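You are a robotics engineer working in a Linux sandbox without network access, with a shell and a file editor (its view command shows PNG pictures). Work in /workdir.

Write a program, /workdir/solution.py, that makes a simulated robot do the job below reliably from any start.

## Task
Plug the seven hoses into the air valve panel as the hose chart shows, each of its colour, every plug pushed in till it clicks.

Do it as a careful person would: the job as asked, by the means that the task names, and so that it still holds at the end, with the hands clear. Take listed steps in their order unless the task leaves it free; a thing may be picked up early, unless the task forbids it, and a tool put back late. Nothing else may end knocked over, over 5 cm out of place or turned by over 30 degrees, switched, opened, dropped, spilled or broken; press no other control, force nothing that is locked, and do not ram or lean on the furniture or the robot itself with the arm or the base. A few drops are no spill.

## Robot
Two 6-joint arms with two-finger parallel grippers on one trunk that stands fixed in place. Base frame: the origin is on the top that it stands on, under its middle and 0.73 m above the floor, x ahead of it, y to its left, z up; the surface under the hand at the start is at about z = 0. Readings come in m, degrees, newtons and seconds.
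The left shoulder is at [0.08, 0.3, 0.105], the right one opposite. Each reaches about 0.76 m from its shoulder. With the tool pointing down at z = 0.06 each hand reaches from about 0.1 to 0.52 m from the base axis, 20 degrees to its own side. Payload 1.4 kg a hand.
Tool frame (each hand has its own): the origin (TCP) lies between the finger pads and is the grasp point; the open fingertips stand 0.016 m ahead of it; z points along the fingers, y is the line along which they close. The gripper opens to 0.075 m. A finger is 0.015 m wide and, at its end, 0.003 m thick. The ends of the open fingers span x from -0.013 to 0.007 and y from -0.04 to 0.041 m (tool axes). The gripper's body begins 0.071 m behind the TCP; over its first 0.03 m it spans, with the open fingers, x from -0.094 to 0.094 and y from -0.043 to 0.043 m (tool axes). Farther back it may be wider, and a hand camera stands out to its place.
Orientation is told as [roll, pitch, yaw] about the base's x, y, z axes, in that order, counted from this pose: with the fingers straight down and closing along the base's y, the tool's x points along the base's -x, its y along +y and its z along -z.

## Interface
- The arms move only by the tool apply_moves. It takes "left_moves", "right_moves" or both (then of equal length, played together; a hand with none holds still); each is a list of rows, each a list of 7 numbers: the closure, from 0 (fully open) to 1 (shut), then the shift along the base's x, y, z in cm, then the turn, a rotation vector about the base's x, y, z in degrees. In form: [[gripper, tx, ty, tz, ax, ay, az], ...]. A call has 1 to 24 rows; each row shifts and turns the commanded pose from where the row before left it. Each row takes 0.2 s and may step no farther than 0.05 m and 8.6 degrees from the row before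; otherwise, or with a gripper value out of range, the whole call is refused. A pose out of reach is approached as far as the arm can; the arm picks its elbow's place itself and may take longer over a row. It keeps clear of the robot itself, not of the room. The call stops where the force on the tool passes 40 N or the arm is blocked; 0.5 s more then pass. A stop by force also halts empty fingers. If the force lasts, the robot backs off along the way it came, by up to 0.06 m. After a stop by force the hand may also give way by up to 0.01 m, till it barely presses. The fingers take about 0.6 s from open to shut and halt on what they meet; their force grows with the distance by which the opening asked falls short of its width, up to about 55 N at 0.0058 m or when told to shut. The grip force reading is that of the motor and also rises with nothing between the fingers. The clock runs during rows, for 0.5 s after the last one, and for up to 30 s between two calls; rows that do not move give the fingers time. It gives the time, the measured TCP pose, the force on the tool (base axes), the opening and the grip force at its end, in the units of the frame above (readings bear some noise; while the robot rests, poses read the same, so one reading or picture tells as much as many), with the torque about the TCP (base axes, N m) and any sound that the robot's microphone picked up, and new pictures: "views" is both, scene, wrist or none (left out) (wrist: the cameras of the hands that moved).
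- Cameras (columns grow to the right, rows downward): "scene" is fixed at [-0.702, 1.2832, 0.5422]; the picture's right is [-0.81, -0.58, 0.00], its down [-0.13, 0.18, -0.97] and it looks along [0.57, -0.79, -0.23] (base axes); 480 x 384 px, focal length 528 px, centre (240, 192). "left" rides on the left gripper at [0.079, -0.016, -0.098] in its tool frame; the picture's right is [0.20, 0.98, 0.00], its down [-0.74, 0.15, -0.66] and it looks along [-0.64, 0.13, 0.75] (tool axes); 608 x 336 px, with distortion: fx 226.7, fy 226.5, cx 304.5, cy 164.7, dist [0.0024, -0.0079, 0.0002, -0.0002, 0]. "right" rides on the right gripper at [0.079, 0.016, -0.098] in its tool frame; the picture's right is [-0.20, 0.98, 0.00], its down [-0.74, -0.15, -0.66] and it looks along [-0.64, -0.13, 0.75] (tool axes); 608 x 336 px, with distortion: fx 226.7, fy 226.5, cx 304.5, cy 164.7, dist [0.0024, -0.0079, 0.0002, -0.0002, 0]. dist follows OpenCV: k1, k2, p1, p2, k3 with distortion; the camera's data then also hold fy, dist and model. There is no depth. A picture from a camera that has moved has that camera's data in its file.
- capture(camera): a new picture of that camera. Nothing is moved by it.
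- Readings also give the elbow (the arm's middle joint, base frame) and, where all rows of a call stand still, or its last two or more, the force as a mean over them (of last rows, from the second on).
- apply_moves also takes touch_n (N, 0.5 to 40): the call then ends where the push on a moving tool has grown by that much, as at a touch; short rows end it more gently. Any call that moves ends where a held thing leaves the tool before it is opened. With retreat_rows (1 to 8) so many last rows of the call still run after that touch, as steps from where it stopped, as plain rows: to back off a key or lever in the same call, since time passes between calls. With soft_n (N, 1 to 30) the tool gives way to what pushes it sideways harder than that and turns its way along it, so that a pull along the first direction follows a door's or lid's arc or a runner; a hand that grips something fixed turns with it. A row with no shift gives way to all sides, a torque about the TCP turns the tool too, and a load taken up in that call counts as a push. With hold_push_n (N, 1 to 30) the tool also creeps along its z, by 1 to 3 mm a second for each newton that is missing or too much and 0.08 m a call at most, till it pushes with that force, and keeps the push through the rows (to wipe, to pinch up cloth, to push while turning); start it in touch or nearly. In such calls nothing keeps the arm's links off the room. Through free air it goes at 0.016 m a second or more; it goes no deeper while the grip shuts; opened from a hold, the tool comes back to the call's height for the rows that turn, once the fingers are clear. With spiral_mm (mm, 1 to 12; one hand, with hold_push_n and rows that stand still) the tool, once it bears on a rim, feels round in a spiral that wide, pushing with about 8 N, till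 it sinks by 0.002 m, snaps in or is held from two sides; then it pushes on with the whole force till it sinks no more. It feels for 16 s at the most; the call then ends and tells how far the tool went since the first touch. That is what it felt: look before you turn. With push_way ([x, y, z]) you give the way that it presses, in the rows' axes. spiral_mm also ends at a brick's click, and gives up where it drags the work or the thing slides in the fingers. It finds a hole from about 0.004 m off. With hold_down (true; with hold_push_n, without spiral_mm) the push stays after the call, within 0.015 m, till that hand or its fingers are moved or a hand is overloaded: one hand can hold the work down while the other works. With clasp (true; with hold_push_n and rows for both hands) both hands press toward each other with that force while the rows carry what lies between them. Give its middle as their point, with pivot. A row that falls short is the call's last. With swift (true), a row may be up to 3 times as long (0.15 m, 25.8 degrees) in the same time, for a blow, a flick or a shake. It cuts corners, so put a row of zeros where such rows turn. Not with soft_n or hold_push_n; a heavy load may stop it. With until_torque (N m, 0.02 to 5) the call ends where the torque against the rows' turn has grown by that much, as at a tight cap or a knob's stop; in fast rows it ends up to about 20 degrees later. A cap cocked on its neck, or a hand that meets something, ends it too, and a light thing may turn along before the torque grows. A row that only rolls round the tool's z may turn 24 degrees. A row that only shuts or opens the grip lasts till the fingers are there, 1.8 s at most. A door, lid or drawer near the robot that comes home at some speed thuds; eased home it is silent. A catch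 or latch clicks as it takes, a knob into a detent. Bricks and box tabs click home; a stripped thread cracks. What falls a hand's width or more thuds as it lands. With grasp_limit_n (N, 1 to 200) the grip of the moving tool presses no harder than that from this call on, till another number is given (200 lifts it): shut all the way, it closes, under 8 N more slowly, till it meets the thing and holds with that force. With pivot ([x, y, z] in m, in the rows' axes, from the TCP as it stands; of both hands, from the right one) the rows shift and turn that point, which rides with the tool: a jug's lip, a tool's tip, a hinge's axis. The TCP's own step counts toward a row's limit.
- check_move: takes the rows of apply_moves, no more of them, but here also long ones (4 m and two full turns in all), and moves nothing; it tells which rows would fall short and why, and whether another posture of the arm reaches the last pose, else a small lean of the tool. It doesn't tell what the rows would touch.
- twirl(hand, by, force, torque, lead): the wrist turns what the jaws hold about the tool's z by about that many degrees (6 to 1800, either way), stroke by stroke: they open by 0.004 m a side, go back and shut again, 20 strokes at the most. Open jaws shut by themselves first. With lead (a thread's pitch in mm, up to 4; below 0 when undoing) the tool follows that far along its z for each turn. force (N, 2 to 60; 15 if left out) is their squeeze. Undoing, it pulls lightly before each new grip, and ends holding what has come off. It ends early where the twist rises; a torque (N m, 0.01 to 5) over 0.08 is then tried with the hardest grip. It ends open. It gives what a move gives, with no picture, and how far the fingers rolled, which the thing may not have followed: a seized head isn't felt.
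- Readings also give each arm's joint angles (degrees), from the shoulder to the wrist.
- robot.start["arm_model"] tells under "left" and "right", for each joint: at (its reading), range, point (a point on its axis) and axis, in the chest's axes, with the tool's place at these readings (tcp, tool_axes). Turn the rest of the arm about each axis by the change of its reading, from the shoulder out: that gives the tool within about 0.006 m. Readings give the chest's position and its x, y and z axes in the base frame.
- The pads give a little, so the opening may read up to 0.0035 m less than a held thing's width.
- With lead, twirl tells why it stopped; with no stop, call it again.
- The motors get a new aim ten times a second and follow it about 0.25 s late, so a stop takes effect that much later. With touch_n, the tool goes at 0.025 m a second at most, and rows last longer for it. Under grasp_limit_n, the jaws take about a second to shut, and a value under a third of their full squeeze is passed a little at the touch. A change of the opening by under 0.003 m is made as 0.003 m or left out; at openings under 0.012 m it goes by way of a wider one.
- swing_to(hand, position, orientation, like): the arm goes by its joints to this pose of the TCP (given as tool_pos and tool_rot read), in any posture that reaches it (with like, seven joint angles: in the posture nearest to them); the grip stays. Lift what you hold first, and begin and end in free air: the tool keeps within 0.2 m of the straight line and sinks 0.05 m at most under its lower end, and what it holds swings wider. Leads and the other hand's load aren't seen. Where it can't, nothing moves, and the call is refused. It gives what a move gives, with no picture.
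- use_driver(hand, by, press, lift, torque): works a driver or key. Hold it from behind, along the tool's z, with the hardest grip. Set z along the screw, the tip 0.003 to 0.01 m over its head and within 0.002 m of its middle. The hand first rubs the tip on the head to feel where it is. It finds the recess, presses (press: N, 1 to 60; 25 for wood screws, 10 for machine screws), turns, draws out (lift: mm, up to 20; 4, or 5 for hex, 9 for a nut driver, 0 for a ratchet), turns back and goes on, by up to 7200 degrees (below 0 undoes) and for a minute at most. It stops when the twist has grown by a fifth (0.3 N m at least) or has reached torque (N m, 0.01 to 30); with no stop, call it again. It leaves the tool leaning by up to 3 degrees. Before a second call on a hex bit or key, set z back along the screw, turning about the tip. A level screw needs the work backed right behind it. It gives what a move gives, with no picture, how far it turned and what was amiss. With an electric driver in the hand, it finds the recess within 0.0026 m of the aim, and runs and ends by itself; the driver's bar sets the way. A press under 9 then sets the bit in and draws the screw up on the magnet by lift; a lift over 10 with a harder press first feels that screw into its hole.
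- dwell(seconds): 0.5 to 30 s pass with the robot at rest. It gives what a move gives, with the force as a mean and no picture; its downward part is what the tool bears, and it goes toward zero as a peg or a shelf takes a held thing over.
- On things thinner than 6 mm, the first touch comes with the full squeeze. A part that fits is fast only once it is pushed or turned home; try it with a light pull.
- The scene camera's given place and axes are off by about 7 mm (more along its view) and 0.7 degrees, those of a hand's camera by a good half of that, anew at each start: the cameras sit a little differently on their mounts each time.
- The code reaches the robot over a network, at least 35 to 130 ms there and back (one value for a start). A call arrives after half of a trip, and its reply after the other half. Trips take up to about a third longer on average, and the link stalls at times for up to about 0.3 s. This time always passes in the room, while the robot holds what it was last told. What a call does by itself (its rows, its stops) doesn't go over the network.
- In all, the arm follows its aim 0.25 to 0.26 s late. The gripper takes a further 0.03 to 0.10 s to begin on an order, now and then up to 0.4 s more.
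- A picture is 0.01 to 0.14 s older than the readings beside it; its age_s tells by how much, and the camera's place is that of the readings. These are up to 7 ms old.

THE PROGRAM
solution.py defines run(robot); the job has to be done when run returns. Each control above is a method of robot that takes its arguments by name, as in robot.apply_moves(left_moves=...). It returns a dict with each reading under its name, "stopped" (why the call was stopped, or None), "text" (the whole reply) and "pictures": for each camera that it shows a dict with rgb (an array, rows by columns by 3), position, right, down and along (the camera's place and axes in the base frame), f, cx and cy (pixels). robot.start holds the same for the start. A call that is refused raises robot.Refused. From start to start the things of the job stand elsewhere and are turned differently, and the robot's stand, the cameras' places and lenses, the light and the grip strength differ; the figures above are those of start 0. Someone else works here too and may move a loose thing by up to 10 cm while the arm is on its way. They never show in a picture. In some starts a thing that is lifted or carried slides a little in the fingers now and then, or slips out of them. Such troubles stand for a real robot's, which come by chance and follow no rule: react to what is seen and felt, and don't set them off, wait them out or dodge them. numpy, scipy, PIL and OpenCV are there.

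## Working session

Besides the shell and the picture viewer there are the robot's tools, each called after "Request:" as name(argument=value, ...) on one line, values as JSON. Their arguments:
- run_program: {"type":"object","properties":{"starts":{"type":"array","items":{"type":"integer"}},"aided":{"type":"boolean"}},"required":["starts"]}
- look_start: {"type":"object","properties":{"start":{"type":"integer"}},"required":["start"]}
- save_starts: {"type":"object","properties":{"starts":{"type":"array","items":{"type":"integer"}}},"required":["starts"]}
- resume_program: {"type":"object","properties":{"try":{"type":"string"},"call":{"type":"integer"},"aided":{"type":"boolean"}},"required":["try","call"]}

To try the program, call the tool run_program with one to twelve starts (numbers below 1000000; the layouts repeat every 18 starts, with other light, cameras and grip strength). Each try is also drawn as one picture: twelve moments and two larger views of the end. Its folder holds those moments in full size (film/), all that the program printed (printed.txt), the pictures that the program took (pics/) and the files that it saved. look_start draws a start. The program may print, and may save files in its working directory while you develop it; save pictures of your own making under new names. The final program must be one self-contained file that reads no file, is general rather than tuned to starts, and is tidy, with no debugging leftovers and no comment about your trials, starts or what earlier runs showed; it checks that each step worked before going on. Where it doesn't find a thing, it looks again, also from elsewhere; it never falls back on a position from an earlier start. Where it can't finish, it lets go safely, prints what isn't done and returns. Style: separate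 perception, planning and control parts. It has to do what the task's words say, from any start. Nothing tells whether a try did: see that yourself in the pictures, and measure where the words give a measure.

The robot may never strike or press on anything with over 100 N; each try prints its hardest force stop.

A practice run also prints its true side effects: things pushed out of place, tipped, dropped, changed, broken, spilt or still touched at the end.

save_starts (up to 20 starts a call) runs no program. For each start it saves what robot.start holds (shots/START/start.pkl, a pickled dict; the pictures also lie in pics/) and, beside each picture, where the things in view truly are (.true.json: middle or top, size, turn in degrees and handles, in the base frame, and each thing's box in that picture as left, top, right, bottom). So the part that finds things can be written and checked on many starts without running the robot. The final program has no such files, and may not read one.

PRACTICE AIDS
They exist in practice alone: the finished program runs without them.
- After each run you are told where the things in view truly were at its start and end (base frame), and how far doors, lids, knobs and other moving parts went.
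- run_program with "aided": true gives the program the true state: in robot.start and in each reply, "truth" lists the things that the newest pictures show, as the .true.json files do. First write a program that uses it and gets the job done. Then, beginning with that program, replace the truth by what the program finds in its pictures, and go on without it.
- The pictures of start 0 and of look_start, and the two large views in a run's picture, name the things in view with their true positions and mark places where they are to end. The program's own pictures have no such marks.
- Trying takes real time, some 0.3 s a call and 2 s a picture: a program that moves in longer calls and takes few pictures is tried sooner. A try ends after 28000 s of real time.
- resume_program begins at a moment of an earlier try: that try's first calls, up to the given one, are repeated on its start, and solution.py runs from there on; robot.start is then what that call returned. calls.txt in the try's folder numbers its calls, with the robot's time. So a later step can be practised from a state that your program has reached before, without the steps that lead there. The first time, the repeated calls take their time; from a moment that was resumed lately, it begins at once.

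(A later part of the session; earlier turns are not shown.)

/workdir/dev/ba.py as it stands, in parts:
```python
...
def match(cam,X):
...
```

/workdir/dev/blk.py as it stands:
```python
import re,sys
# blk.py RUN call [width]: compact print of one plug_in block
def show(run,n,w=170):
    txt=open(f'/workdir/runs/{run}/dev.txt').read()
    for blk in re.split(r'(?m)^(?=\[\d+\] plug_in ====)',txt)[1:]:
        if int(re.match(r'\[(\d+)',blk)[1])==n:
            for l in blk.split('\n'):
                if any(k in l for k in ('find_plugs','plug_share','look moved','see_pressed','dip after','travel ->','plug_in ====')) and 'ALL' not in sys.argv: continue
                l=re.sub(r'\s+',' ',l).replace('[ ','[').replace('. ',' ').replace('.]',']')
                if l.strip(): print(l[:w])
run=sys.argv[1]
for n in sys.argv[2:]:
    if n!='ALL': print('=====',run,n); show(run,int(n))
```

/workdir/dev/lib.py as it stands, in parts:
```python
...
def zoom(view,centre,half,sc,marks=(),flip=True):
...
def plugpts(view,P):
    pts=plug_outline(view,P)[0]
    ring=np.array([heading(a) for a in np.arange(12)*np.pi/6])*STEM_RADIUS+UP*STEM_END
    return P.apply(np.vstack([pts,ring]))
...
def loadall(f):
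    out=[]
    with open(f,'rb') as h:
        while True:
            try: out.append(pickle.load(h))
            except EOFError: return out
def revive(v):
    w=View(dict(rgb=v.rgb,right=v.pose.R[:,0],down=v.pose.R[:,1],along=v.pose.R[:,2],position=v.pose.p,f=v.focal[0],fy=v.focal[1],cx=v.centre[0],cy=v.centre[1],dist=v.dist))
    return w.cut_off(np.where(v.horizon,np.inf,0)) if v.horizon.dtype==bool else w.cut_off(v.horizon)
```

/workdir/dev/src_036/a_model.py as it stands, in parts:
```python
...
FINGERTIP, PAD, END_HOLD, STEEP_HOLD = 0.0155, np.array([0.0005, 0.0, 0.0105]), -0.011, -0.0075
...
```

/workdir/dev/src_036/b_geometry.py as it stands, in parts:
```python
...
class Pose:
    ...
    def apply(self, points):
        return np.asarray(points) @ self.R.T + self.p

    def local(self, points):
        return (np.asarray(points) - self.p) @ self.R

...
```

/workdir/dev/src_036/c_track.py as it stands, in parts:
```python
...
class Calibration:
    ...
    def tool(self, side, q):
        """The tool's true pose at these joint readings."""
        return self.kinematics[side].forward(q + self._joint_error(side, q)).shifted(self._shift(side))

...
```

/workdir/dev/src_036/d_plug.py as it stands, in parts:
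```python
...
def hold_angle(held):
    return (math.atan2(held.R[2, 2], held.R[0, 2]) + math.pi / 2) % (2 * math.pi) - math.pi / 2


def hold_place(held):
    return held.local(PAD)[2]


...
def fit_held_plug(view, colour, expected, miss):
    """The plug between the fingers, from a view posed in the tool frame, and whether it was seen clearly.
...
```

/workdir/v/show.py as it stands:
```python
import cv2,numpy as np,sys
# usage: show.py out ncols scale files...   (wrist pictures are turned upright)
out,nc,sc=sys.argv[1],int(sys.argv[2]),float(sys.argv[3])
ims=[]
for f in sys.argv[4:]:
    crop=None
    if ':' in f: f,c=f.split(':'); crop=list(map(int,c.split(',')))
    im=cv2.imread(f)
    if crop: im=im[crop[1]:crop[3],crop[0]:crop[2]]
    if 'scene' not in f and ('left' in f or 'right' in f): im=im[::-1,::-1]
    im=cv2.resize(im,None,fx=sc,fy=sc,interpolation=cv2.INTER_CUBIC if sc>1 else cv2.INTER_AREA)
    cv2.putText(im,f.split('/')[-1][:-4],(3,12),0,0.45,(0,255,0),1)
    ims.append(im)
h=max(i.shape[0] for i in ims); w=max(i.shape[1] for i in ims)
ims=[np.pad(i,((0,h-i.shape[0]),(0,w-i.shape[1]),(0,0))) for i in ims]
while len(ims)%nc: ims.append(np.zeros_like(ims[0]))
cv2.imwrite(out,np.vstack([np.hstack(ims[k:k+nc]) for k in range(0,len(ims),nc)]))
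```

```bash
cd /workdir; cat > dev/att.py <<'E'
# one line per attempt: att.py RUNPREFIX [starts]
import re,sys,glob,math
runs=sorted(glob.glob('/workdir/runs/%s_start*'%sys.argv[1]),key=lambda r:int(r.split('start')[1]))
for r in runs:
    if sys.argv[2:] and r.split('start')[1] not in sys.argv[2:]: continue
    txt=open(r+'/dev.txt').read(); B=re.split(r'(?m)^(?=\[\d+\] plug_in ====)',txt)[1:]
    print('==',r.split('/')[-1],re.findall(r'END.*',txt))
    for b in B:
        h=re.match(r"\[(\d+)\] plug_in ==== \(Hose\(colour='(\w)\w+', sockets=\((\d+), (\d+)\)\), (\w+), (\d+)\) sim (\d+)",b)
        if not h: continue
        out='%4s t%4s %s%s-%s '%(h[1],h[7],h[2],h[3],h[4])
        tk=re.search(r'take (l|r)\w+ \w+ \[([^]]*)\] ax\[([^]]*)\].*phi (\S+).*lean (\S+) o (\d+) ol (\S+) cost (\S+) gap (\S+) side (\S+)',b)
        un=re.search(r'unplug (l|r)\w+ from (\d+).*phi (\S+).*lean (\S+)',b)
        if tk:
            ax=[float(x) for x in tk[3].split()]; p=[float(x) for x in tk[2].split()]
            out+='%s %s z%2.0f tilt%3.0f phi%4s lean%3s side%3s c%5s gap%3s'%('2' if tk[9]!='-1' else '1',tk[1],p[2],math.degrees(math.acos(max(-1,min(1,-ax[2]/10)))),tk[4],tk[5],tk[10],tk[8],tk[9])
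        elif un: out+='U %s from %s phi %s lean %s'%un.groups()
        for m in re.finditer(r'(?m)^\[\d+\] +(take -> .*phi (\S+)|stand_up (wall|table).*slope (\d+) end (\d+)|insert (\d+) \[|measure_held -> .*phi (\S+)|insert -> (\w+)|(UNCLEAR)|dip after)',b):
            if m[2]: out+=' |%s'%m[2]
            elif m[3]: out+=' %s%s>%s'%(m[3][0].upper(),m[4],m[5])
            elif m[6]: out+=' I'+m[6]
            elif m[7]: out+=' '+m[7]
            elif m[8]: out+=' '+('OK' if m[8]=='True' else 'replan')
            elif m[9]: out+=' ?'
            else: out+='.'
        t=re.search(r'TROUBLE (\w+) (.*)',b)
        if t: out+=' FAIL %s: %s'%(t[1],t[2][4:34])
        print(out)
E
python3 dev/att.py 036
```

```text
== 036_start54 ['END sim 742 real 1989 pics 95']
  10 t  21 b2-9 1 r z 6 tilt 90 phi 170 lean 10 side  3 c  4.0 gap -1 |171 W25>80 171 66 I2 ? 66. ? 72.. OK
  44 t  80 b2-9 2 r z10 tilt 74 phi 170 lean  6 side  2 c  3.0 gap 28 |171 W25>80 171 86 I9 86. 87.. OK
  81 t 142 b1-4 1 r z 7 tilt 90 phi   0 lean  3 side  3 c  4.3 gap -1 |0 W25>80 0 83 I1 84. 83.. OK
 113 t 198 b1-4 2 r z26 tilt 11 phi  30 lean 48 side  1 c  3.0 gap 12 |29 T78>80 29 ? 80 I4 ? 74.. ? 74 ? 86.. ? 86............. ? 89. ? 88....... ? 88 ? 81.. ? 81 ? 81 FAIL insert: plug did not go into socket 4
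 252 t 372 b1-4 2 r z19 tilt 50 phi  10 lean 43 side 26 c  4.1 gap 17 |5 W25>90 5 72 I4 74. 71. 68.. OK
 299 t 442 b3-6 1 r z 6 tilt 90 phi 170 lean 10 side  3 c  5.0 gap -1 |170 W25>80 170 69 I6 68. 69.. OK
 334 t 500 b3-6 2 r z26 tilt  0 phi  40 lean 53 side  4 c  8.0 gap  2 |33 T78>90 33 ? 90 I3 ? 78 replan I3 ? 78... ? 78 ? 78.. ? 86......... ? 86 ? 86... ? 93 ? 95 replan T78>80 ? 96 ? 109 W70>90 ? 109 ? 90 I3 ? 93... ? 93 ? 96... ? 98 ? 99. ? 98........ FAIL measure_held: plug does not sit well in the 
== 036_start55 ['END sim 540 real 1216 pics 78']
  10 t  22 b2-9 1 l z 6 tilt 90 phi 170 lean 10 side  1 c  4.4 gap -1 |171 W25>80 171 73 I2 73. 73.. OK
  42 t  77 b2-9 2 r z23 tilt 37 phi  20 lean 52 side 29 c  5.3 gap 14 FAIL take: blue plug keeps moving away
  76 t 144 b2-9 2 r z23 tilt 36 phi  20 lean 53 side 28 c  5.2 gap 17 |19 T65>80 19 ? 80 I9 ? 79.. ? 79 ? 79. ? 79.. ? 79 ? 79.. ? 79 ? 75. ? 75.. ? 40 FAIL measure_held: plug does not sit well in the 
 163 t 268 b2-9 2 l z12 tilt 69 phi 170 lean 36 side 33 c  6.4 gap 29 FAIL take: blue plug keeps moving away
 189 t 316 b2-9 U l from 2 phi 80 lean 10 I2 80. 81.. OK
 212 t 349 b2-9 2 r z12 tilt 71 phi 170 lean 13 side  9 c  5.4 gap 27 |175 W14>80 175 78 I9 77. 79.. OK
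 253 t 422 b1-4 1 r z 6 tilt 90 phi 170 lean 11 side  5 c  5.0 gap -1 |170 W25>80 170 73 I1 74. 75... OK
 296 t 487 b1-4 2 l z25 tilt 20 phi  70 lean 32 side 19 c  1.1 gap  9 FAIL take: fingers did not close on the p
== 036_start56 ['END sim 522 real 1281 pics 66']
  12 t  26 b2-9 1 l z 7 tilt 91 phi 170 lean 11 side  3 c  4.2 gap -1 |171 W25>80 171 73 I2 76. 76.. OK
  48 t  86 b2-9 2 l z12 tilt 68 phi 170 lean 29 side 26 c  4.5 gap 37 |172 W25>80 172 78 I9 77. 78.. OK
  85 t 145 b1-4 1 r z 6 tilt 90 phi 170 lean 10 side  4 c  5.6 gap -1 |170 W25>80 170 62 W40>80 62 91 W70>70 89 65 I1 67. ? 67.... OK
 139 t 246 b1-4 2 l z10 tilt 74 phi  10 lean 20 side 19 c  5.8 gap 14 |10 T65>80 10 FAIL run: left arm was held up
 170 t 318 b1-4 2 r z13 tilt 66 phi 170 lean 25 side 20 c  7.2 gap 18 |166 W14>60 166 ? 60 I4 ? 54.. 54 61... ? 61 ? 44 replan I4 44. 44. 44.. 44.. FAIL measure_held: plug does not sit well in the 
 265 t 456 b1-4 2 l z11 tilt 73 phi 170 lean  8 side  2 c  5.0 gap  9 |170 W25>90 170 86 I4 86. 87.. OK
== 036_start57 ['END sim 556 real 1238 pics 61']
  10 t  21 b2-9 1 l z 6 tilt 89 phi 170 lean 10 side  0 c  4.1 gap -1 |170 W25>80 170 ? 80 I2 92 replan I2 91.. 93... OK
  51 t  93 b2-9 2 r z14 tilt 64 phi  20 lean 39 side 37 c  4.7 gap 10 |23 T78>80 23 ? 80 I9 ? 75.. ? 75 ? 75.. ? 75.............. ? 75. ? 75...... ? 41 FAIL measure_held: plug does not sit well in the 
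 176 t 282 b2-9 2 l z 8 tilt 82 phi 170 lean 14 side 14 c  3.3 gap 25 |171 W25>80 171 FAIL measure_held: plug does not sit well in the 
 206 t 351 b2-9 2 l z11 tilt 71 phi 170 lean 40 side 38 c  6.6 gap 30 |178 W14>80 178 81 I9 81. 81.. OK
 246 t 421 b1-4 1 r z 6 tilt 90 phi 170 lean 10 side  1 c  4.8 gap -1 |171 W25>80 171 77 I1 78. 78.. OK
 282 t 487 b1-4 2 l z17 tilt 55 phi  20 lean 23 side 16 c  4.1 gap 12 |23 T78>80 23 FAIL run: left arm was held up
== 036_start58 ['END sim 553 real 1077 pics 74']
  10 t  22 b2-9 1 l z 7 tilt 89 phi 170 lean 10 side  3 c  3.9 gap -1 |171 W25>80 171 73 I2 75. 75.. OK
  43 t  80 b2-9 2 r z26 tilt 11 phi  40 lean 55 side 11 c  3.8 gap 15 FAIL take: blue plug keeps moving away
  68 t 132 b2-9 2 r z26 tilt 11 phi  40 lean 54 side 12 c  3.4 gap 10 |41 T78>80 41 ? 80 I9 ? 73.. ? 73 ? 73. ? 76............ ? 79. ? 79.......... ? 78.. ? 78 49 FAIL insert: plug did not go into socket 9
 213 t 316 b2-9 2 l z12 tilt 70 phi 170 lean 51 side 48 c  9.2 gap 30 FAIL take: blue plug keeps moving away
 241 t 370 b2-9 U l from 2 phi 70 lean 20 I2 71. 72.. OK
 266 t 408 b2-9 2 l z17 tilt 55 phi 170 lean 47 side 35 c  5.2 gap 31 FAIL take: blue plug keeps moving away
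 289 t 444 b2-9 2 l z17 tilt 57 phi 160 lean 46 side 39 c  6.2 gap 27 FAIL take: blue plug keeps moving away
 313 t 486 b2-9  FAIL plug_in: other plug of the hose in sock
== 036_start59 ['END sim 544 real 1334 pics 77']
  11 t  25 b2-9 1 l z 7 tilt 89 phi   0 lean  4 side  4 c  4.3 gap -1 |-0 W25>80 -0 ? 114 W70>80 114 ? 80 I2 ? 49 replan W70>80 49 78 I2 ? 80. 80.. OK
  63 t 124 b2-9 2 l z11 tilt 71 phi 170 lean 21 side 19 c  3.6 gap 42 |171 W25>80 171 82 I9 82.. ? 83.. OK
 106 t 204 b1-4 1 l z 6 tilt 90 phi   0 lean  1 side  1 c  4.8 gap -1 |1 W25>90 1 93 I1 93. 94 92. 92. OK
 143 t 262 b1-4 2 l z26 tilt 14 phi  40 lean 37 side  1 c  2.1 gap 10 |39 T78>80 39 ? 80 I4 ? 81... ? 84 ? 81.. ? 81 ? 84. ? 84.. ? 84 ? 98 replan T90>70 ? 96 ? 104 T90>70 ? 104 ? 104 I4 ? 104... ? 104. ? 104 ? 104.... ? 104.. ? 104 ? 104... ? 104. ? 104 ? 104... ? 104. ? 104 ? 104 FAIL insert: plug did not go into socket 4
 311 t 510 b1-4 2 l z15 tilt 87 phi   0 lean 58 side 58 c 35.8 gap 26 FAIL take: blue plug keeps moving away
== 036_start60 ['END sim 548 real 1285 pics 72']
  10 t  21 b2-9 1 l z 7 tilt 90 phi 170 lean 10 side  2 c  4.4 gap -1 |171 W25>80 171 78 I2 77. 80.. OK
  43 t  77 b2-9 2 l z18 tilt 52 phi 170 lean 31 side 11 c  2.7 gap 29 |165 W25>80 165 ? 80 I9 ? 80.. ? 73............. ? 71. ? 70...... ? 70 ? 70.. ? 70 ? 105 replan T90>80 ? 105 FAIL stand_up: plug did not turn between the 
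 168 t 249 b2-9 2 r z21 tilt 42 phi  40 lean 41 side 35 c  3.3 gap 12 |35 T78>80 35 ? 46 T78>80 46 ? 80 I9 ? 74.. ? 71 ? 71.. ? 50 50 replan T78>80 50 ? 80 I9 ? 72.. ? 69 ? 69.. ? 69 ? 59 replan I9 ? 59. ? 59 ? 59. ? 45. FAIL measure_held: plug does not sit well in the 
 274 t 408 b2-9 2 l z 9 tilt 80 phi 170 lean 15 side 15 c  5.0 gap 25 |172 W25>80 172 86 I9 86. 87.. OK
 318 t 486 b1-4 1 r z 6 tilt 90 phi 170 lean 10 side  3 c  5.4 gap -1 |170 W25>80 170 72 I1 73. 74.. OK
== 036_start63 ['END sim 577 real 1395 pics 75']
   8 t  17 b2-9 1 l z 6 tilt 90 phi 170 lean 10 side  2 c  4.7 gap -1 |170 W25>80 170 72 I2 73. 73.. OK
  43 t  80 b2-9 2 l z26 tilt 14 phi  90 lean 13 side 13 c  3.3 gap  4 |93 T90>80 93 94 T90>80 92 94 T90>80 94 ? 103 I9 ? 103. ? 103......... ? 103 OK
 128 t 223 b1-4 1 r z 6 tilt 91 phi 170 lean 12 side  4 c  5.5 gap -1 |170 W25>80 170 75 I1 75. 75.. OK
 164 t 286 b1-4 2 l z26 tilt 14 phi  40 lean 55 side 13 c  3.7 gap 10 |40 T78>80 40 ? 80 I4 ? 75... ? 78 ? 78... ? 48 48 replan T78>80 48 ? 80 I4 ? 80.. ? 80 ? 78.. FAIL measure_held: plug does not sit well in the 
 232 t 396 b1-4 2 l z21 tilt 44 phi 160 lean 42 side 26 c  5.1 gap 29 |160 W25>80 160 FAIL measure_held: plug does not sit well in the 
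 258 t 450 b1-4 2 l z10 tilt 74 phi 170 lean 31 side 30 c  5.7 gap 14 |170 W14>80 170 83 I4 83. 84.. OK
 296 t 513 b3-6 1 r z 6 tilt 90 phi 170 lean 15 side 11 c  6.3 gap -1 |171 W25>80 171 70 I3 71. 72.. OK
== 036_start64 ['END sim 530 real 1270 pics 65']
  13 t  28 b2-9 1 r z 7 tilt 90 phi   0 lean  3 side  3 c  5.3 gap -1 |1 W25>80 1 77 I2 77. 78.. OK
  45 t  84 b2-9 2 r z25 tilt 22 phi  40 lean 40 side 17 c  3.1 gap 12 |25 T78>80 25 ? 80 I9 ? 73... ? 73 ? 79... ? 80 ? 80. ? 80........ ? 89. ? 91.............. ? 94 FAIL insert: plug did not go into socket 9
 186 t 270 b2-9 2 r z34 tilt  8 phi  40 lean 56 side  7 c  5.1 gap  6 |41 T78>80 41 ? 80 I9 ? 73... ? 73 ? 52 replan T78>80 40 FAIL run: right arm was held up
 239 t 363 b2-9 2 r z18 tilt 52 phi 170 lean 48 side 33 c  5.0 gap 32 FAIL run: right arm was held up
 252 t 393 b2-9 U r from 2 phi 80 lean 10 I2 78. 78. OK
 276 t 431 b2-9 2 r z15 tilt 62 phi 170 lean 32 side 25 c  5.1 gap 27 |162 W40>80 162 78 I9 78.. 79.. OK
 324 t 517 b1-4 1 r z 7 tilt 90 phi   0 lean  1 side  1 c  5.4 gap -1 FAIL run: right arm was held up
== 036_start67 ['END sim 530 real 1233 pics 77']
  39 t  72 b2-9 1 l z 7 tilt 90 phi   0 lean  4 side  4 c  4.5 gap -1 |0 W25>80 0 68 I2 69. 70....... OK
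  86 t 141 b2-9 2 l z26 tilt  0 phi  40 lean 51 side  1 c  2.7 gap 11 FAIL run: left arm was held up
 104 t 184 b2-9 2 l z26 tilt  8 phi  40 lean 55 side  4 c  3.1 gap 12 |35 T78>80 35 ? 80 I9 ? 76... ? 76 ? 47 replan T78>80 47 ? 80 I9 ? 78... ? 78 ? 81.. ? 81.... ? 81 ? 100 replan T90>80 ? 105 FAIL stand_up: plug did not turn between the 
 203 t 344 b2-9 2 l z 8 tilt 84 phi  10 lean 56 side 56 c 10.2 gap 14 FAIL take: fingers did not close on the p
 225 t 378 b2-9 U l from 2 phi 80 lean 10 I2 79. 80. OK
 252 t 419 b2-9 2 l z 8 tilt 98 phi 170 lean 20 side  8 c  4.9 gap 33 |171 W25>70 171 FAIL run: left arm was held up
 275 t 468 b2-9 2 l z 8 tilt 98 phi 170 lean 19 side  6 c  4.5 gap 27 |170 W25>80 170 86 I9 85. ? 85.. OK
== 036_start69 ['END sim 589 real 1492 pics 75']
  11 t  24 b2-9 1 l z 6 tilt 90 phi   0 lean  1 side  1 c  4.5 gap -1 |1 W25>80 1 78 I2 79. 77.. OK
  54 t  99 b2-9 2 r z10 tilt 75 phi 170 lean  5 side  1 c  3.2 gap 39 |173 W25>70 173 ? 104 W55>70 ? 122 ? 104 W55>70 ? 116 ? 70 I9 ? 70.. ? 91 FAIL joints: se is out of reach
 105 t 196 b2-9 2 r z 7 tilt 91 phi 160 lean 23 side  9 c  3.9 gap 12 |160 W14>70 160 80 T90>60 80 ? 60 I9 ? 49 replan T78>70 49 ? 104 I9 ? 110.. ? 110.. ? 110 ? 110... ? 110. ? 110 ? 110... ? 110. ? 116 116 replan FAIL plug_in: plug could not be brought upri
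 219 t 370 b2-9 2 r z 7 tilt 89 phi 160 lean 19 side  2 c  3.9 gap  7 |161 W14>70 161 75 I9 76.. 75...... FAIL joints: se is out of reach
 274 t 451 b2-9 U r from 2 phi 80 lean 10 I2 ? 80. 78.. OK
 300 t 486 b2-9 2 r z 7 tilt 91 phi 170 lean 11 side  3 c  4.7 gap 21 |171 W25>70 171 83 W70>70 82 69 I9 70. 71......... OK
== 036_start70 ['END sim 533 real 1350 pics 72']
  12 t  26 b2-9 1 l z 6 tilt 90 phi   0 lean  1 side  1 c 14.2 gap -1 |1 W25>80 1 81 I3 81. 80. OK
  43 t  77 b2-9 2 l z11 tilt 73 phi 170 lean 16 side 13 c  3.2 gap 35 |171 W25>80 171 ? 80 I9 75.. ? 75....... 75 OK
 106 t 174 b2-9 U l from 3 phi 70 lean 20 I2 71. ? 71. OK
 131 t 207 b1-4 1 l z 6 tilt 90 phi   0 lean  4 side  4 c 13.0 gap -1 |0 W25>90 0 95 I1 95. 95.. OK
 167 t 272 b1-4 2 l z23 tilt 36 phi 170 lean 44 side  3 c  2.8 gap 32 |172 W25>80 172 71 I4 70.. 74 74. 74.. OK
 215 t 351 b3-6 1 l z 6 tilt 90 phi   0 lean  2 side  2 c  5.8 gap -1 |1 W25>90 1 ? 107 W70>90 ? 107 80 I3 83. 80 80. 79. OK
 275 t 444 b3-6 2 l z18 tilt 63 phi 170 lean 18 side  1 c  2.0 gap 37 |174 W25>80 174 76 I6 74.. 78 78. 78.. OK
```

```bash
cd /workdir; cat v/p.sh; cat dev/t20.py; python3 dev/blk.py 036_start58 68 | cut -c1-220 | head -30; ls runs/036_start58/p00[89]* runs/036_start58/p010*
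```

```text
#!/bin/bash
# p.sh run ncols scale crop calls... 
r=$(ls -d /workdir/runs/$1* | head -1); nc=$2; sc=$3; crop=$4; shift 4; f=""
for n in "$@"; do p=$(ls $r/p*.jpg | awk -v n=$n -F/ 'substr($NF,2,4)+0>=n{print;exit}'); if [ "$crop" = "-" ]; then f="$f $p"; else f="$f $p:$crop"; fi; done
python3 /workdir/v/show.py /workdir/v/a.png $nc $sc $f
exec(open('/workdir/dev/lib.py').read())
run=sys.argv[1]; want=[int(a) for a in sys.argv[2:]]
ims=[]
for n,side,v,colour,exp,tool,truth,w in loadall(f'/workdir/runs/{run}/held.pkl'):
    if n in want:
        v=revive(v); h,c=fit_held_plug(v,colour,exp,off_pads)
        marks=[(plugpts(v,exp),(0,255,0))]+([(plugpts(v,h),(255,255,255))] if h else [])
        im=zoom(v,np.array([0,0,0.015]),(40,55),4,marks,flip=False); cv2.putText(im,'%d %s e%.0f'%(n,side[0],math.degrees(hold_angle(exp))),(3,14),0,0.5,(255,255,255),1); ims.append(im)
while len(ims)%4: ims.append(ims[0]*0)
cv2.imwrite('/workdir/v/a.png',np.vstack([np.hstack(ims[k:k+4]) for k in range(0,len(ims),4)]))
===== 036_start58 68
[73] scan -> blue [235 35 26] ax[1.9 -1 -9.8] sc 0.95| truth d[0 2 -0] tilt 11 (est 12) views 2 sure 1 (19.7s)
[73] take right blue [235 35 26] ax[1.9 -1 -9.8] sc 0.95 | p[6.2 0 15.3] phi 40 along -7.5 | tool [227 31 40] h 50 lean 54 o 44 ol -1 cost 3.4 gap 10 side 12
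[76] find_again -> True blue [235 34 25] ax[1.8 -0.3 -9.8] sc 0.95 drop 0.0 err [22.1 13.7 -37.5] | truth d[-2 0 1] tilt 11 (est 10) (1.5s)
[79] find_again -> True blue [233 33 26] ax[1.9 -0 -9.8] sc 0.95 drop 0.0 err [-2.4 -1.7 1.5] | truth d[0 1 -0] tilt 11 (est 11) 
[82] STOP stopped in row 5 (right hand): the force on the tool changed by as muc
[83] find_again -> True blue [235 32 35] ax[1.4 -0.6 -9.9] sc 0.95 drop -8.3 err [4.2 1.4 20.4] | truth d[-1 2 -9] tilt 11 (est 9) 
[86] find_again -> True blue [233 30 26] ax[1.1 -1 -9.9] sc 0.95 drop 0.0 err [-1.5 -1.7 -6.8] | truth d[1 4 0] tilt 11 (est 9) (1.6s)
[88] find_again -> True blue [234 31 26] ax[1.2 -0.7 -9.9] sc 0.95 drop 0.0 err [1.1 1.1 -0.5] | truth d[-0 3 0] tilt 10 (est 8) 
[90] take -> p[5.4 -0 16.9] phi 41 along -7.9 w 12.0 (51.5s)
[90] stand_up table [-152 -40] sense -1 slope 78 end 80
[92] measure_held -> p[5.4 0 16.9] phi 41 along -7.9 w 12.0 | truth d[0 2 1] tilt 7 (est 11) 
[98] UNCLEAR p[3.6 -0.8 21.3] phi 74 along -11.3
[98] measure_held -> p[1.8 0.2 17.8] phi 80 along -7.4 w 11.9 | truth d[-2 -3 2] tilt 41 (est 1) 
[98] insert 9 [344 18 70] h 45 lean 10 land None curl None
[100] UNCLEAR p[3.7 -0.9 21.2] phi 73 along -11.2
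[100] measure_held -> p[3.7 -0.9 21.2] phi 73 along -11.2 w 11.9 | truth d[-3 -2 6] tilt 39 (est 6) 
[105] UNCLEAR p[10.8 0.4 9.6] phi 82 along -0.5
[105] measure_held -> p[9.8 0.2 9.9] phi 73 along -2.1 w 11.9 | truth d[4 2 -4] tilt 41 (est 9) 
[105] gauge -> False (16.3s)
[108] UNCLEAR p[10.4 0.4 9.5] phi 78 along -0.9
[108] measure_held -> p[9.8 0.2 9.9] phi 73 along -2.1 w 11.9 | truth d[3 3 -4] tilt 34 (est 1) 
[112] UNCLEAR p[9.8 0.1 10.3] phi 76 along -2.0
[112] measure_held -> p[9.8 0.1 10.3] phi 76 along -2.0 w 11.9 | truth d[5 3 -2] tilt 34 (est 2) 
[112] gauge -> True (12.1s)
[155] UNCLEAR p[10.3 -0.1 10.1] phi 79 along -1.6
[155] measure_held -> p[10.3 -0.1 10.1] phi 79 along -1.6 w 11.9 | truth d[3 4 -4] tilt 35 (est 3) 
[158] UNCLEAR p[9.9 -0 9.8] phi 74 along -1.9
[158] measure_held -> p[10.5 -0 9.7] phi 79 along -1.2 w 11.9 | truth d[3 5 -4] tilt 37 (est 2) 
[158] gauge -> True (7.1s)
runs/036_start58/p0083_right.jpg
runs/036_start58/p0086_right.jpg
runs/036_start58/p0088_right.jpg
runs/036_start58/p0092_right.jpg
runs/036_start58/p0098_right.jpg
runs/036_start58/p0100_right.jpg
runs/036_start58/p0105_right.jpg
runs/036_start58/p0108_right.jpg
```

```bash
cd /workdir; v/p.sh 036_start58 3 1 - 70 76 88 92 98 100
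```

```text
(no output)
```

View /workdir/v/a.png

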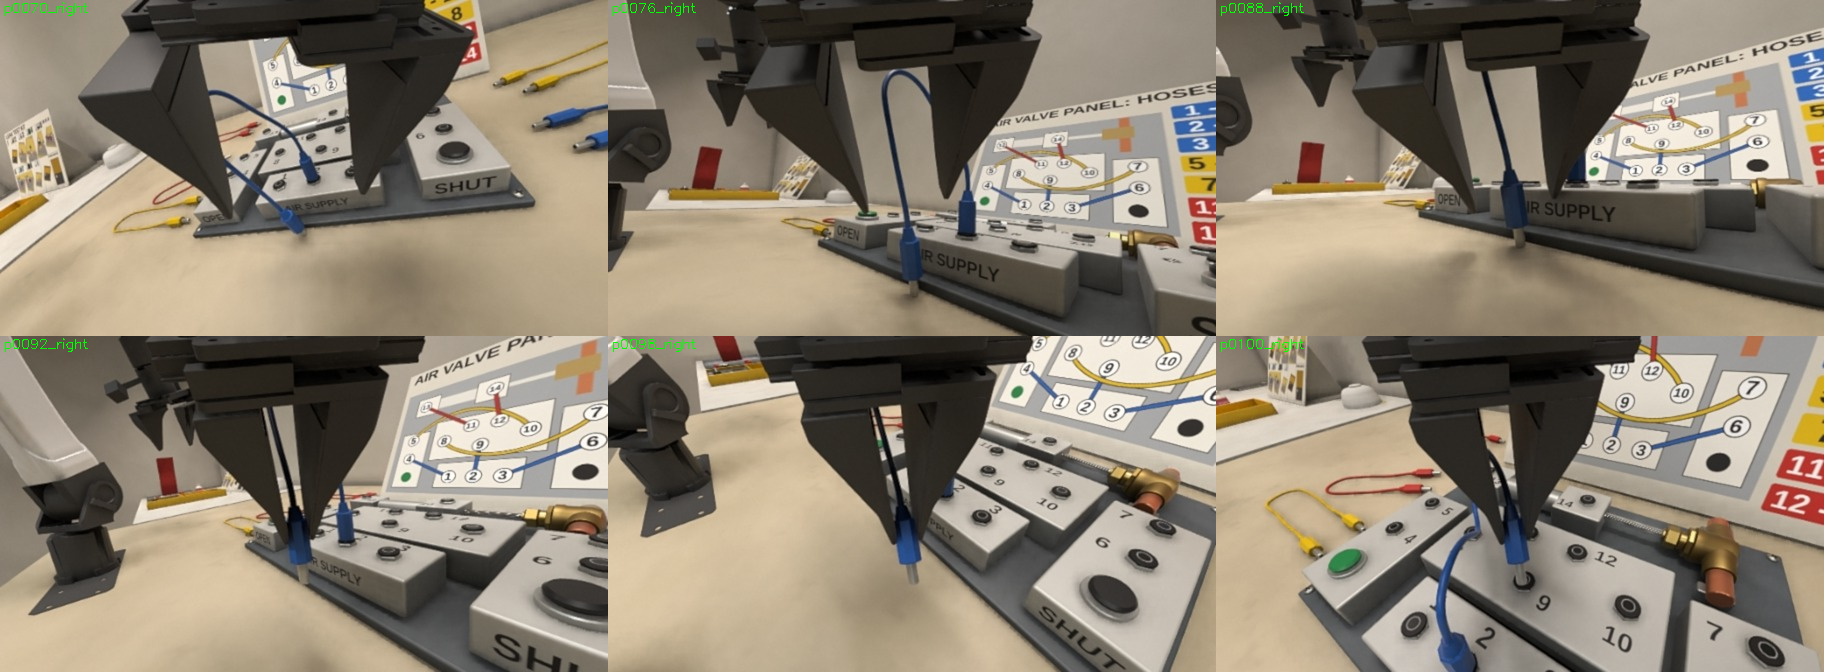

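```bash
cd /workdir; cat > dev/t32.py <<'E'
# collects first looks after each swivel with the true angle -> /tmp/sw.pkl
exec(open('/workdir/dev/lib.py').read())
import re
D=math.degrees
def true_phi(tool,truth,colour):
    P=[t for t in truth if t['name']==colour+' hose plug']
    if not P: return None
    pad=tool.apply(PAD); t=min(P,key=lambda t:np.linalg.norm(np.array(t['centre'])-pad))
    c=tool.local(np.array(t['centre']))-PAD
    if np.linalg.norm(c)>0.03: return None
    a=np.radians(np.arange(-60,240,1.0)); ax=np.c_[np.cos(a),0*a,np.sin(a)]
    tilt=np.degrees(np.arccos(np.abs(ax@tool.R[2]).clip(0,1))); tt=min(t['tilt'],180-t['tilt'])
    cost=((tilt-tt)/3)**2+(np.linalg.norm((c-0.012*ax)*(1,0,1),axis=1)/0.004)**2
    return D(a[cost.argmin()])
if sys.argv[0].endswith('t32.py'):
  out=[]
  for run in sys.argv[1:]:
    txt=open(f'/workdir/runs/{run}/dev.txt').read(); H=loadall(f'/workdir/runs/{run}/held.pkl'); ns=[h[0] for h in H]
    for m in re.finditer(r'(?m)^\[(\d+)\] +stand_up (\w+)?',txt):
        k=[i for i,n in enumerate(ns) if n>int(m[1])]
        if len(k)<2 or ns[k[1]]-ns[k[0]]>8: continue
        b,a=H[k[0]],H[k[1]]
        if abs(hold_angle(a[4])-hold_angle(b[4]))<0.2: continue
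        out.append((run,m[2],b,a,true_phi(b[5],b[6],b[3]),true_phi(a[5],a[6],a[3])))
  pickle.dump(out,open('/tmp/sw.pkl','wb')); print(len(out))
  for run,kind,b,a,tb,ta in out:
    if run.startswith('036'): print(run[-2:],a[0],kind,'exp %.0f>%.0f'%(D(hold_angle(b[4])),D(hold_angle(a[4]))),'true',tb and round(tb),ta and round(ta),end=' ; ')
E
python3 dev/t32.py $(cd runs; ls -d 036_* 035_*)
```

```text
284
54 26 wall exp 171>80 true 171 70 ; 54 63 wall exp 171>80 true 171 88 ; 54 97 wall exp 0>80 true -1 78 ; 54 135 table exp 29>80 true 26 21 ; 54 272 wall exp 5>90 true 12 110 ; 54 314 wall exp 170>80 true 170 70 ; 54 365 table exp 33>90 true 32 31 ; 54 456 table exp 95>80 true -26 -26 ; 54 464 wall exp 109>90 true -25 -25 ; 55 25 wall exp 171>80 true 170 74 ; 55 99 table exp 19>80 true 18 13 ; 55 233 wall exp 175>80 true 174 79 ; 55 269 wall exp 170>80 true 171 74 ; 56 27 wall exp 171>80 true 171 75 ; 56 69 wall exp 172>80 true 166 79 ; 56 101 wall exp 170>80 true 172 61 ; 56 110 wall exp 62>80 true 61 91 ; 56 118 wall exp 91>70 true 91 70 ; 56 192 wall exp 166>60 true 169 29 ; 56 285 wall exp 170>90 true 170 86 ; 57 26 wall exp 170>80 true 172 66 ; 57 86 table exp 23>80 true 19 18 ; 57 200 wall exp 171>80 true 173 78 ; 57 230 wall exp 178>80 true 178 80 ; 57 263 wall exp 171>80 true 170 78 ; 58 25 wall exp 171>80 true 171 75 ; 58 98 table exp 41>80 true 59 41 ; 59 26 wall exp -0>80 true -2 111 ; 59 35 wall exp 114>80 true 112 50 ; 59 47 wall exp 49>80 true 49 79 ; 59 87 wall exp 171>80 true 172 76 ; 59 121 wall exp 1>90 true -1 93 ; 59 165 table exp 39>80 true 71 30 ; 59 212 table exp 98>70 true -18 -18 ; 59 220 table exp 104>70 true -18 -19 ; 60 25 wall exp 171>80 true 172 81 ; 60 64 wall exp 165>80 true 164 68 ; 60 190 table exp 35>80 true 37 35 ; 60 198 table exp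 46>80 true 35 30 ; 60 224 table exp 50>80 true 30 15 ; 60 297 wall exp 172>80 true 172 75 ; 60 335 wall exp 170>80 true 172 73 ; 63 25 wall exp 170>80 true 170 72 ; 63 71 table exp 93>80 true 91 93 ; 63 79 table exp 94>80 true 94 94 ; 63 87 table exp 94>80 true 94 97 ; 63 146 wall exp 170>80 true 169 74 ; 63 185 table exp 40>80 true 40 35 ; 63 213 table exp 48>80 true 35 22 ; 63 254 wall exp 160>80 true 161 74 ; 63 279 wall exp 170>80 true 171 77 ; 63 315 wall exp 171>80 true 170 72 ; 64 28 wall exp 1>80 true -1 77 ; 64 79 table exp 25>80 true 19 -38 ; 64 218 table exp 41>80 true 42 41 ; 64 304 wall exp 162>80 true 166 79 ; 67 54 wall exp 0>80 true -1 69 ; 67 129 table exp 35>80 true 39 37 ; 67 147 table exp 47>80 true 37 30 ; 67 296 wall exp 170>80 true 168 85 ; 69 31 wall exp 1>80 true -1 85 ; 69 75 wall exp 173>70 true 174 134 ; 69 83 wall exp 104>70 true 134 115 ; 69 91 wall exp 104>70 true 115 48 ; 69 126 wall exp 160>70 true 159 58 ; 69 134 table exp 80>60 true 79 81 ; 69 145 table exp 49>70 true 40 116 ; 69 238 wall exp 161>70 true 161 62 ; 69 324 wall exp 171>70 true 170 82 ; 69 332 wall exp 83>70 true 83 64 ; 70 27 wall exp 1>80 true 0.0 80 ; 70 63 wall exp 171>80 true 171 75 ; 70 147 wall exp 0>90 true 1 95 ; 70 190 wall exp 172>80 true 171 74 ; 70 238 wall exp 1>90 true -1 94 ; 70 247 wall exp 107>90 true 93 102 ; 70 297 wall exp 174>80 true 173 76 ; 
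```

```bash
cd /workdir; cat > dev/t33.py <<'E'
# overlays of held views: t33.py RUN:call ...
exec(open('/workdir/dev/t32.py').read())
ims=[]
for arg in sys.argv[1:]:
    run,want=arg.split(':'); run=run.replace('_','_start')
    for n,side,v,colour,exp,tool,truth,w in loadall(f'/workdir/runs/{run}/held.pkl'):
        if n==int(want):
            v=revive(v); h,c=fit_held_plug(v,colour,exp,off_pads)
            marks=[(plugpts(v,exp)[::2],(0,255,0))]+([(plugpts(v,h),(255,255,255))] if h else [])
            im=zoom(v,np.array([0,0,0.012]),(36,58),4,marks,flip=False)
            cv2.putText(im,'%s %s e%.0f t%s'%(arg[4:],side[0],D(hold_angle(exp)),round(true_phi(tool,truth,colour) or 0)),(3,14),0,0.5,(255,255,255),1)
            cv2.putText(im,'none' if h is None else '%.0f al %.1f %s w%.1f'%(D(hold_angle(h)),hold_place(h)*1000,c,w*1000),(3,30),0,0.5,(255,255,255),1); ims.append(im)
while len(ims)%6: ims.append(ims[0]*0)
cv2.imwrite('/workdir/v/a.png',np.vstack([np.hstack(ims[k:k+6]) for k in range(0,len(ims),6)]))
E
python3 dev/t33.py 036_57:200 036_63:254 036_60:64 036_60:66 036_56:192 036_69:75 036_69:83 036_69:91 036_69:145 036_59:35 036_70:63 036_57:26; python3 dev/blk.py 036_start57 176 | cut -c1-200;  python3 dev/blk.py 036_start63 232 | cut -c1-200
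```

```text
===== 036_start57 176
[181] scan -> blue [226 12 8] ax[-8.3 -5.3 -1.4] sc 0.97| truth d[-1 1 0] tilt 85 (est 82) views 2 sure 1 (16.2s)
[183] take left blue [226 12 8] ax[-8.3 -5.3 -1.4] sc 0.97 | p[-10.3 0 12.4] phi 170 along -11.0 | tool [234 20 20] h -149 lean 14 o 30 ol 1 cost 3.3 gap 25 side 14
[186] find_again -> True blue [225 12 9] ax[-8.2 -5.6 -1.3] sc 0.97 drop 0.0 err [-2.7 -7.7 -42.4] | truth d[0 1 -0] tilt 85 (est 83) 
[188] STOP stopped in row 5 (left hand): the force on the tool changed by as much
[189] find_again -> True blue [226 14 8] ax[-8.2 -5.6 -1.2] sc 0.97 drop 1.5 err [1.5 0.3 -0.9] | truth d[-1 -0 0] tilt 85 (est 83) 
[191] take -> p[-9.2 -0 12.5] phi 171 along -9.9 w 12.4 (23.8s)
[191] stand_up wall [-105 -60] sense 1 slope 25 end 80
[194] measure_held -> p[-9.2 0 12.5] phi 171 along -9.9 w 12.4 | truth d[-1 2 -2] tilt 68 (est 66) 
[200] TROUBLE measure_held the plug does not sit well in the fingers
[200] put_down [226 3 70] h -30 lean 0
===== 036_start63 232
[237] scan -> blue [250 16 21] ax[-4.4 -5.3 -7.2] sc 0.94| truth d[-2 2 1] tilt 43 (est 44) views 2 sure 1 (18.2s)
[237] take left blue [250 16 21] ax[-4.4 -5.3 -7.2] sc 0.94 | p[-6.5 0 13.1] phi 160 along -7.5 | tool [247 21 34] h -161 lean 42 o 44 ol 1 cost 5.1 gap 29 side 26
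[239] find_again -> True blue [250 17 23] ax[-4.1 -5.3 -7.4] sc 0.94 drop 0.0 err [17.7 -8.6 -34.5] | truth d[-2 1 -1] tilt 43 (est 42) 
[241] find_again -> True blue [250 16 22] ax[-5.1 -4.9 -7.1] sc 0.94 drop 0.0 err [2.5 -1.4 -1.3] | truth d[-2 1 -0] tilt 43 (est 45) (1.7s)
[243] find_again -> True blue [250 16 22] ax[-4.9 -5.1 -7.1] sc 0.94 drop 0.0 err [-0.6 -1.5 -4.1] | truth d[-2 2 0] tilt 43 (est 45) 
[245] take -> p[-8.4 -0 17.5] phi 160 along -10.7 w 12.4 (20.6s)
[245] stand_up wall [-105 -60] sense 1 slope 25 end 80
[248] measure_held -> p[-9.4 0 14.7] phi 160 along -10.7 w 12.4 | truth d[-0 1 -1] tilt 66 (est 65) 
[254] TROUBLE measure_held the plug does not sit well in the fingers
[254] put_down [227 -5 70] h 30 lean 0
[256] STOP stopped in row 7 (left hand): the force on the tool changed by as much
```

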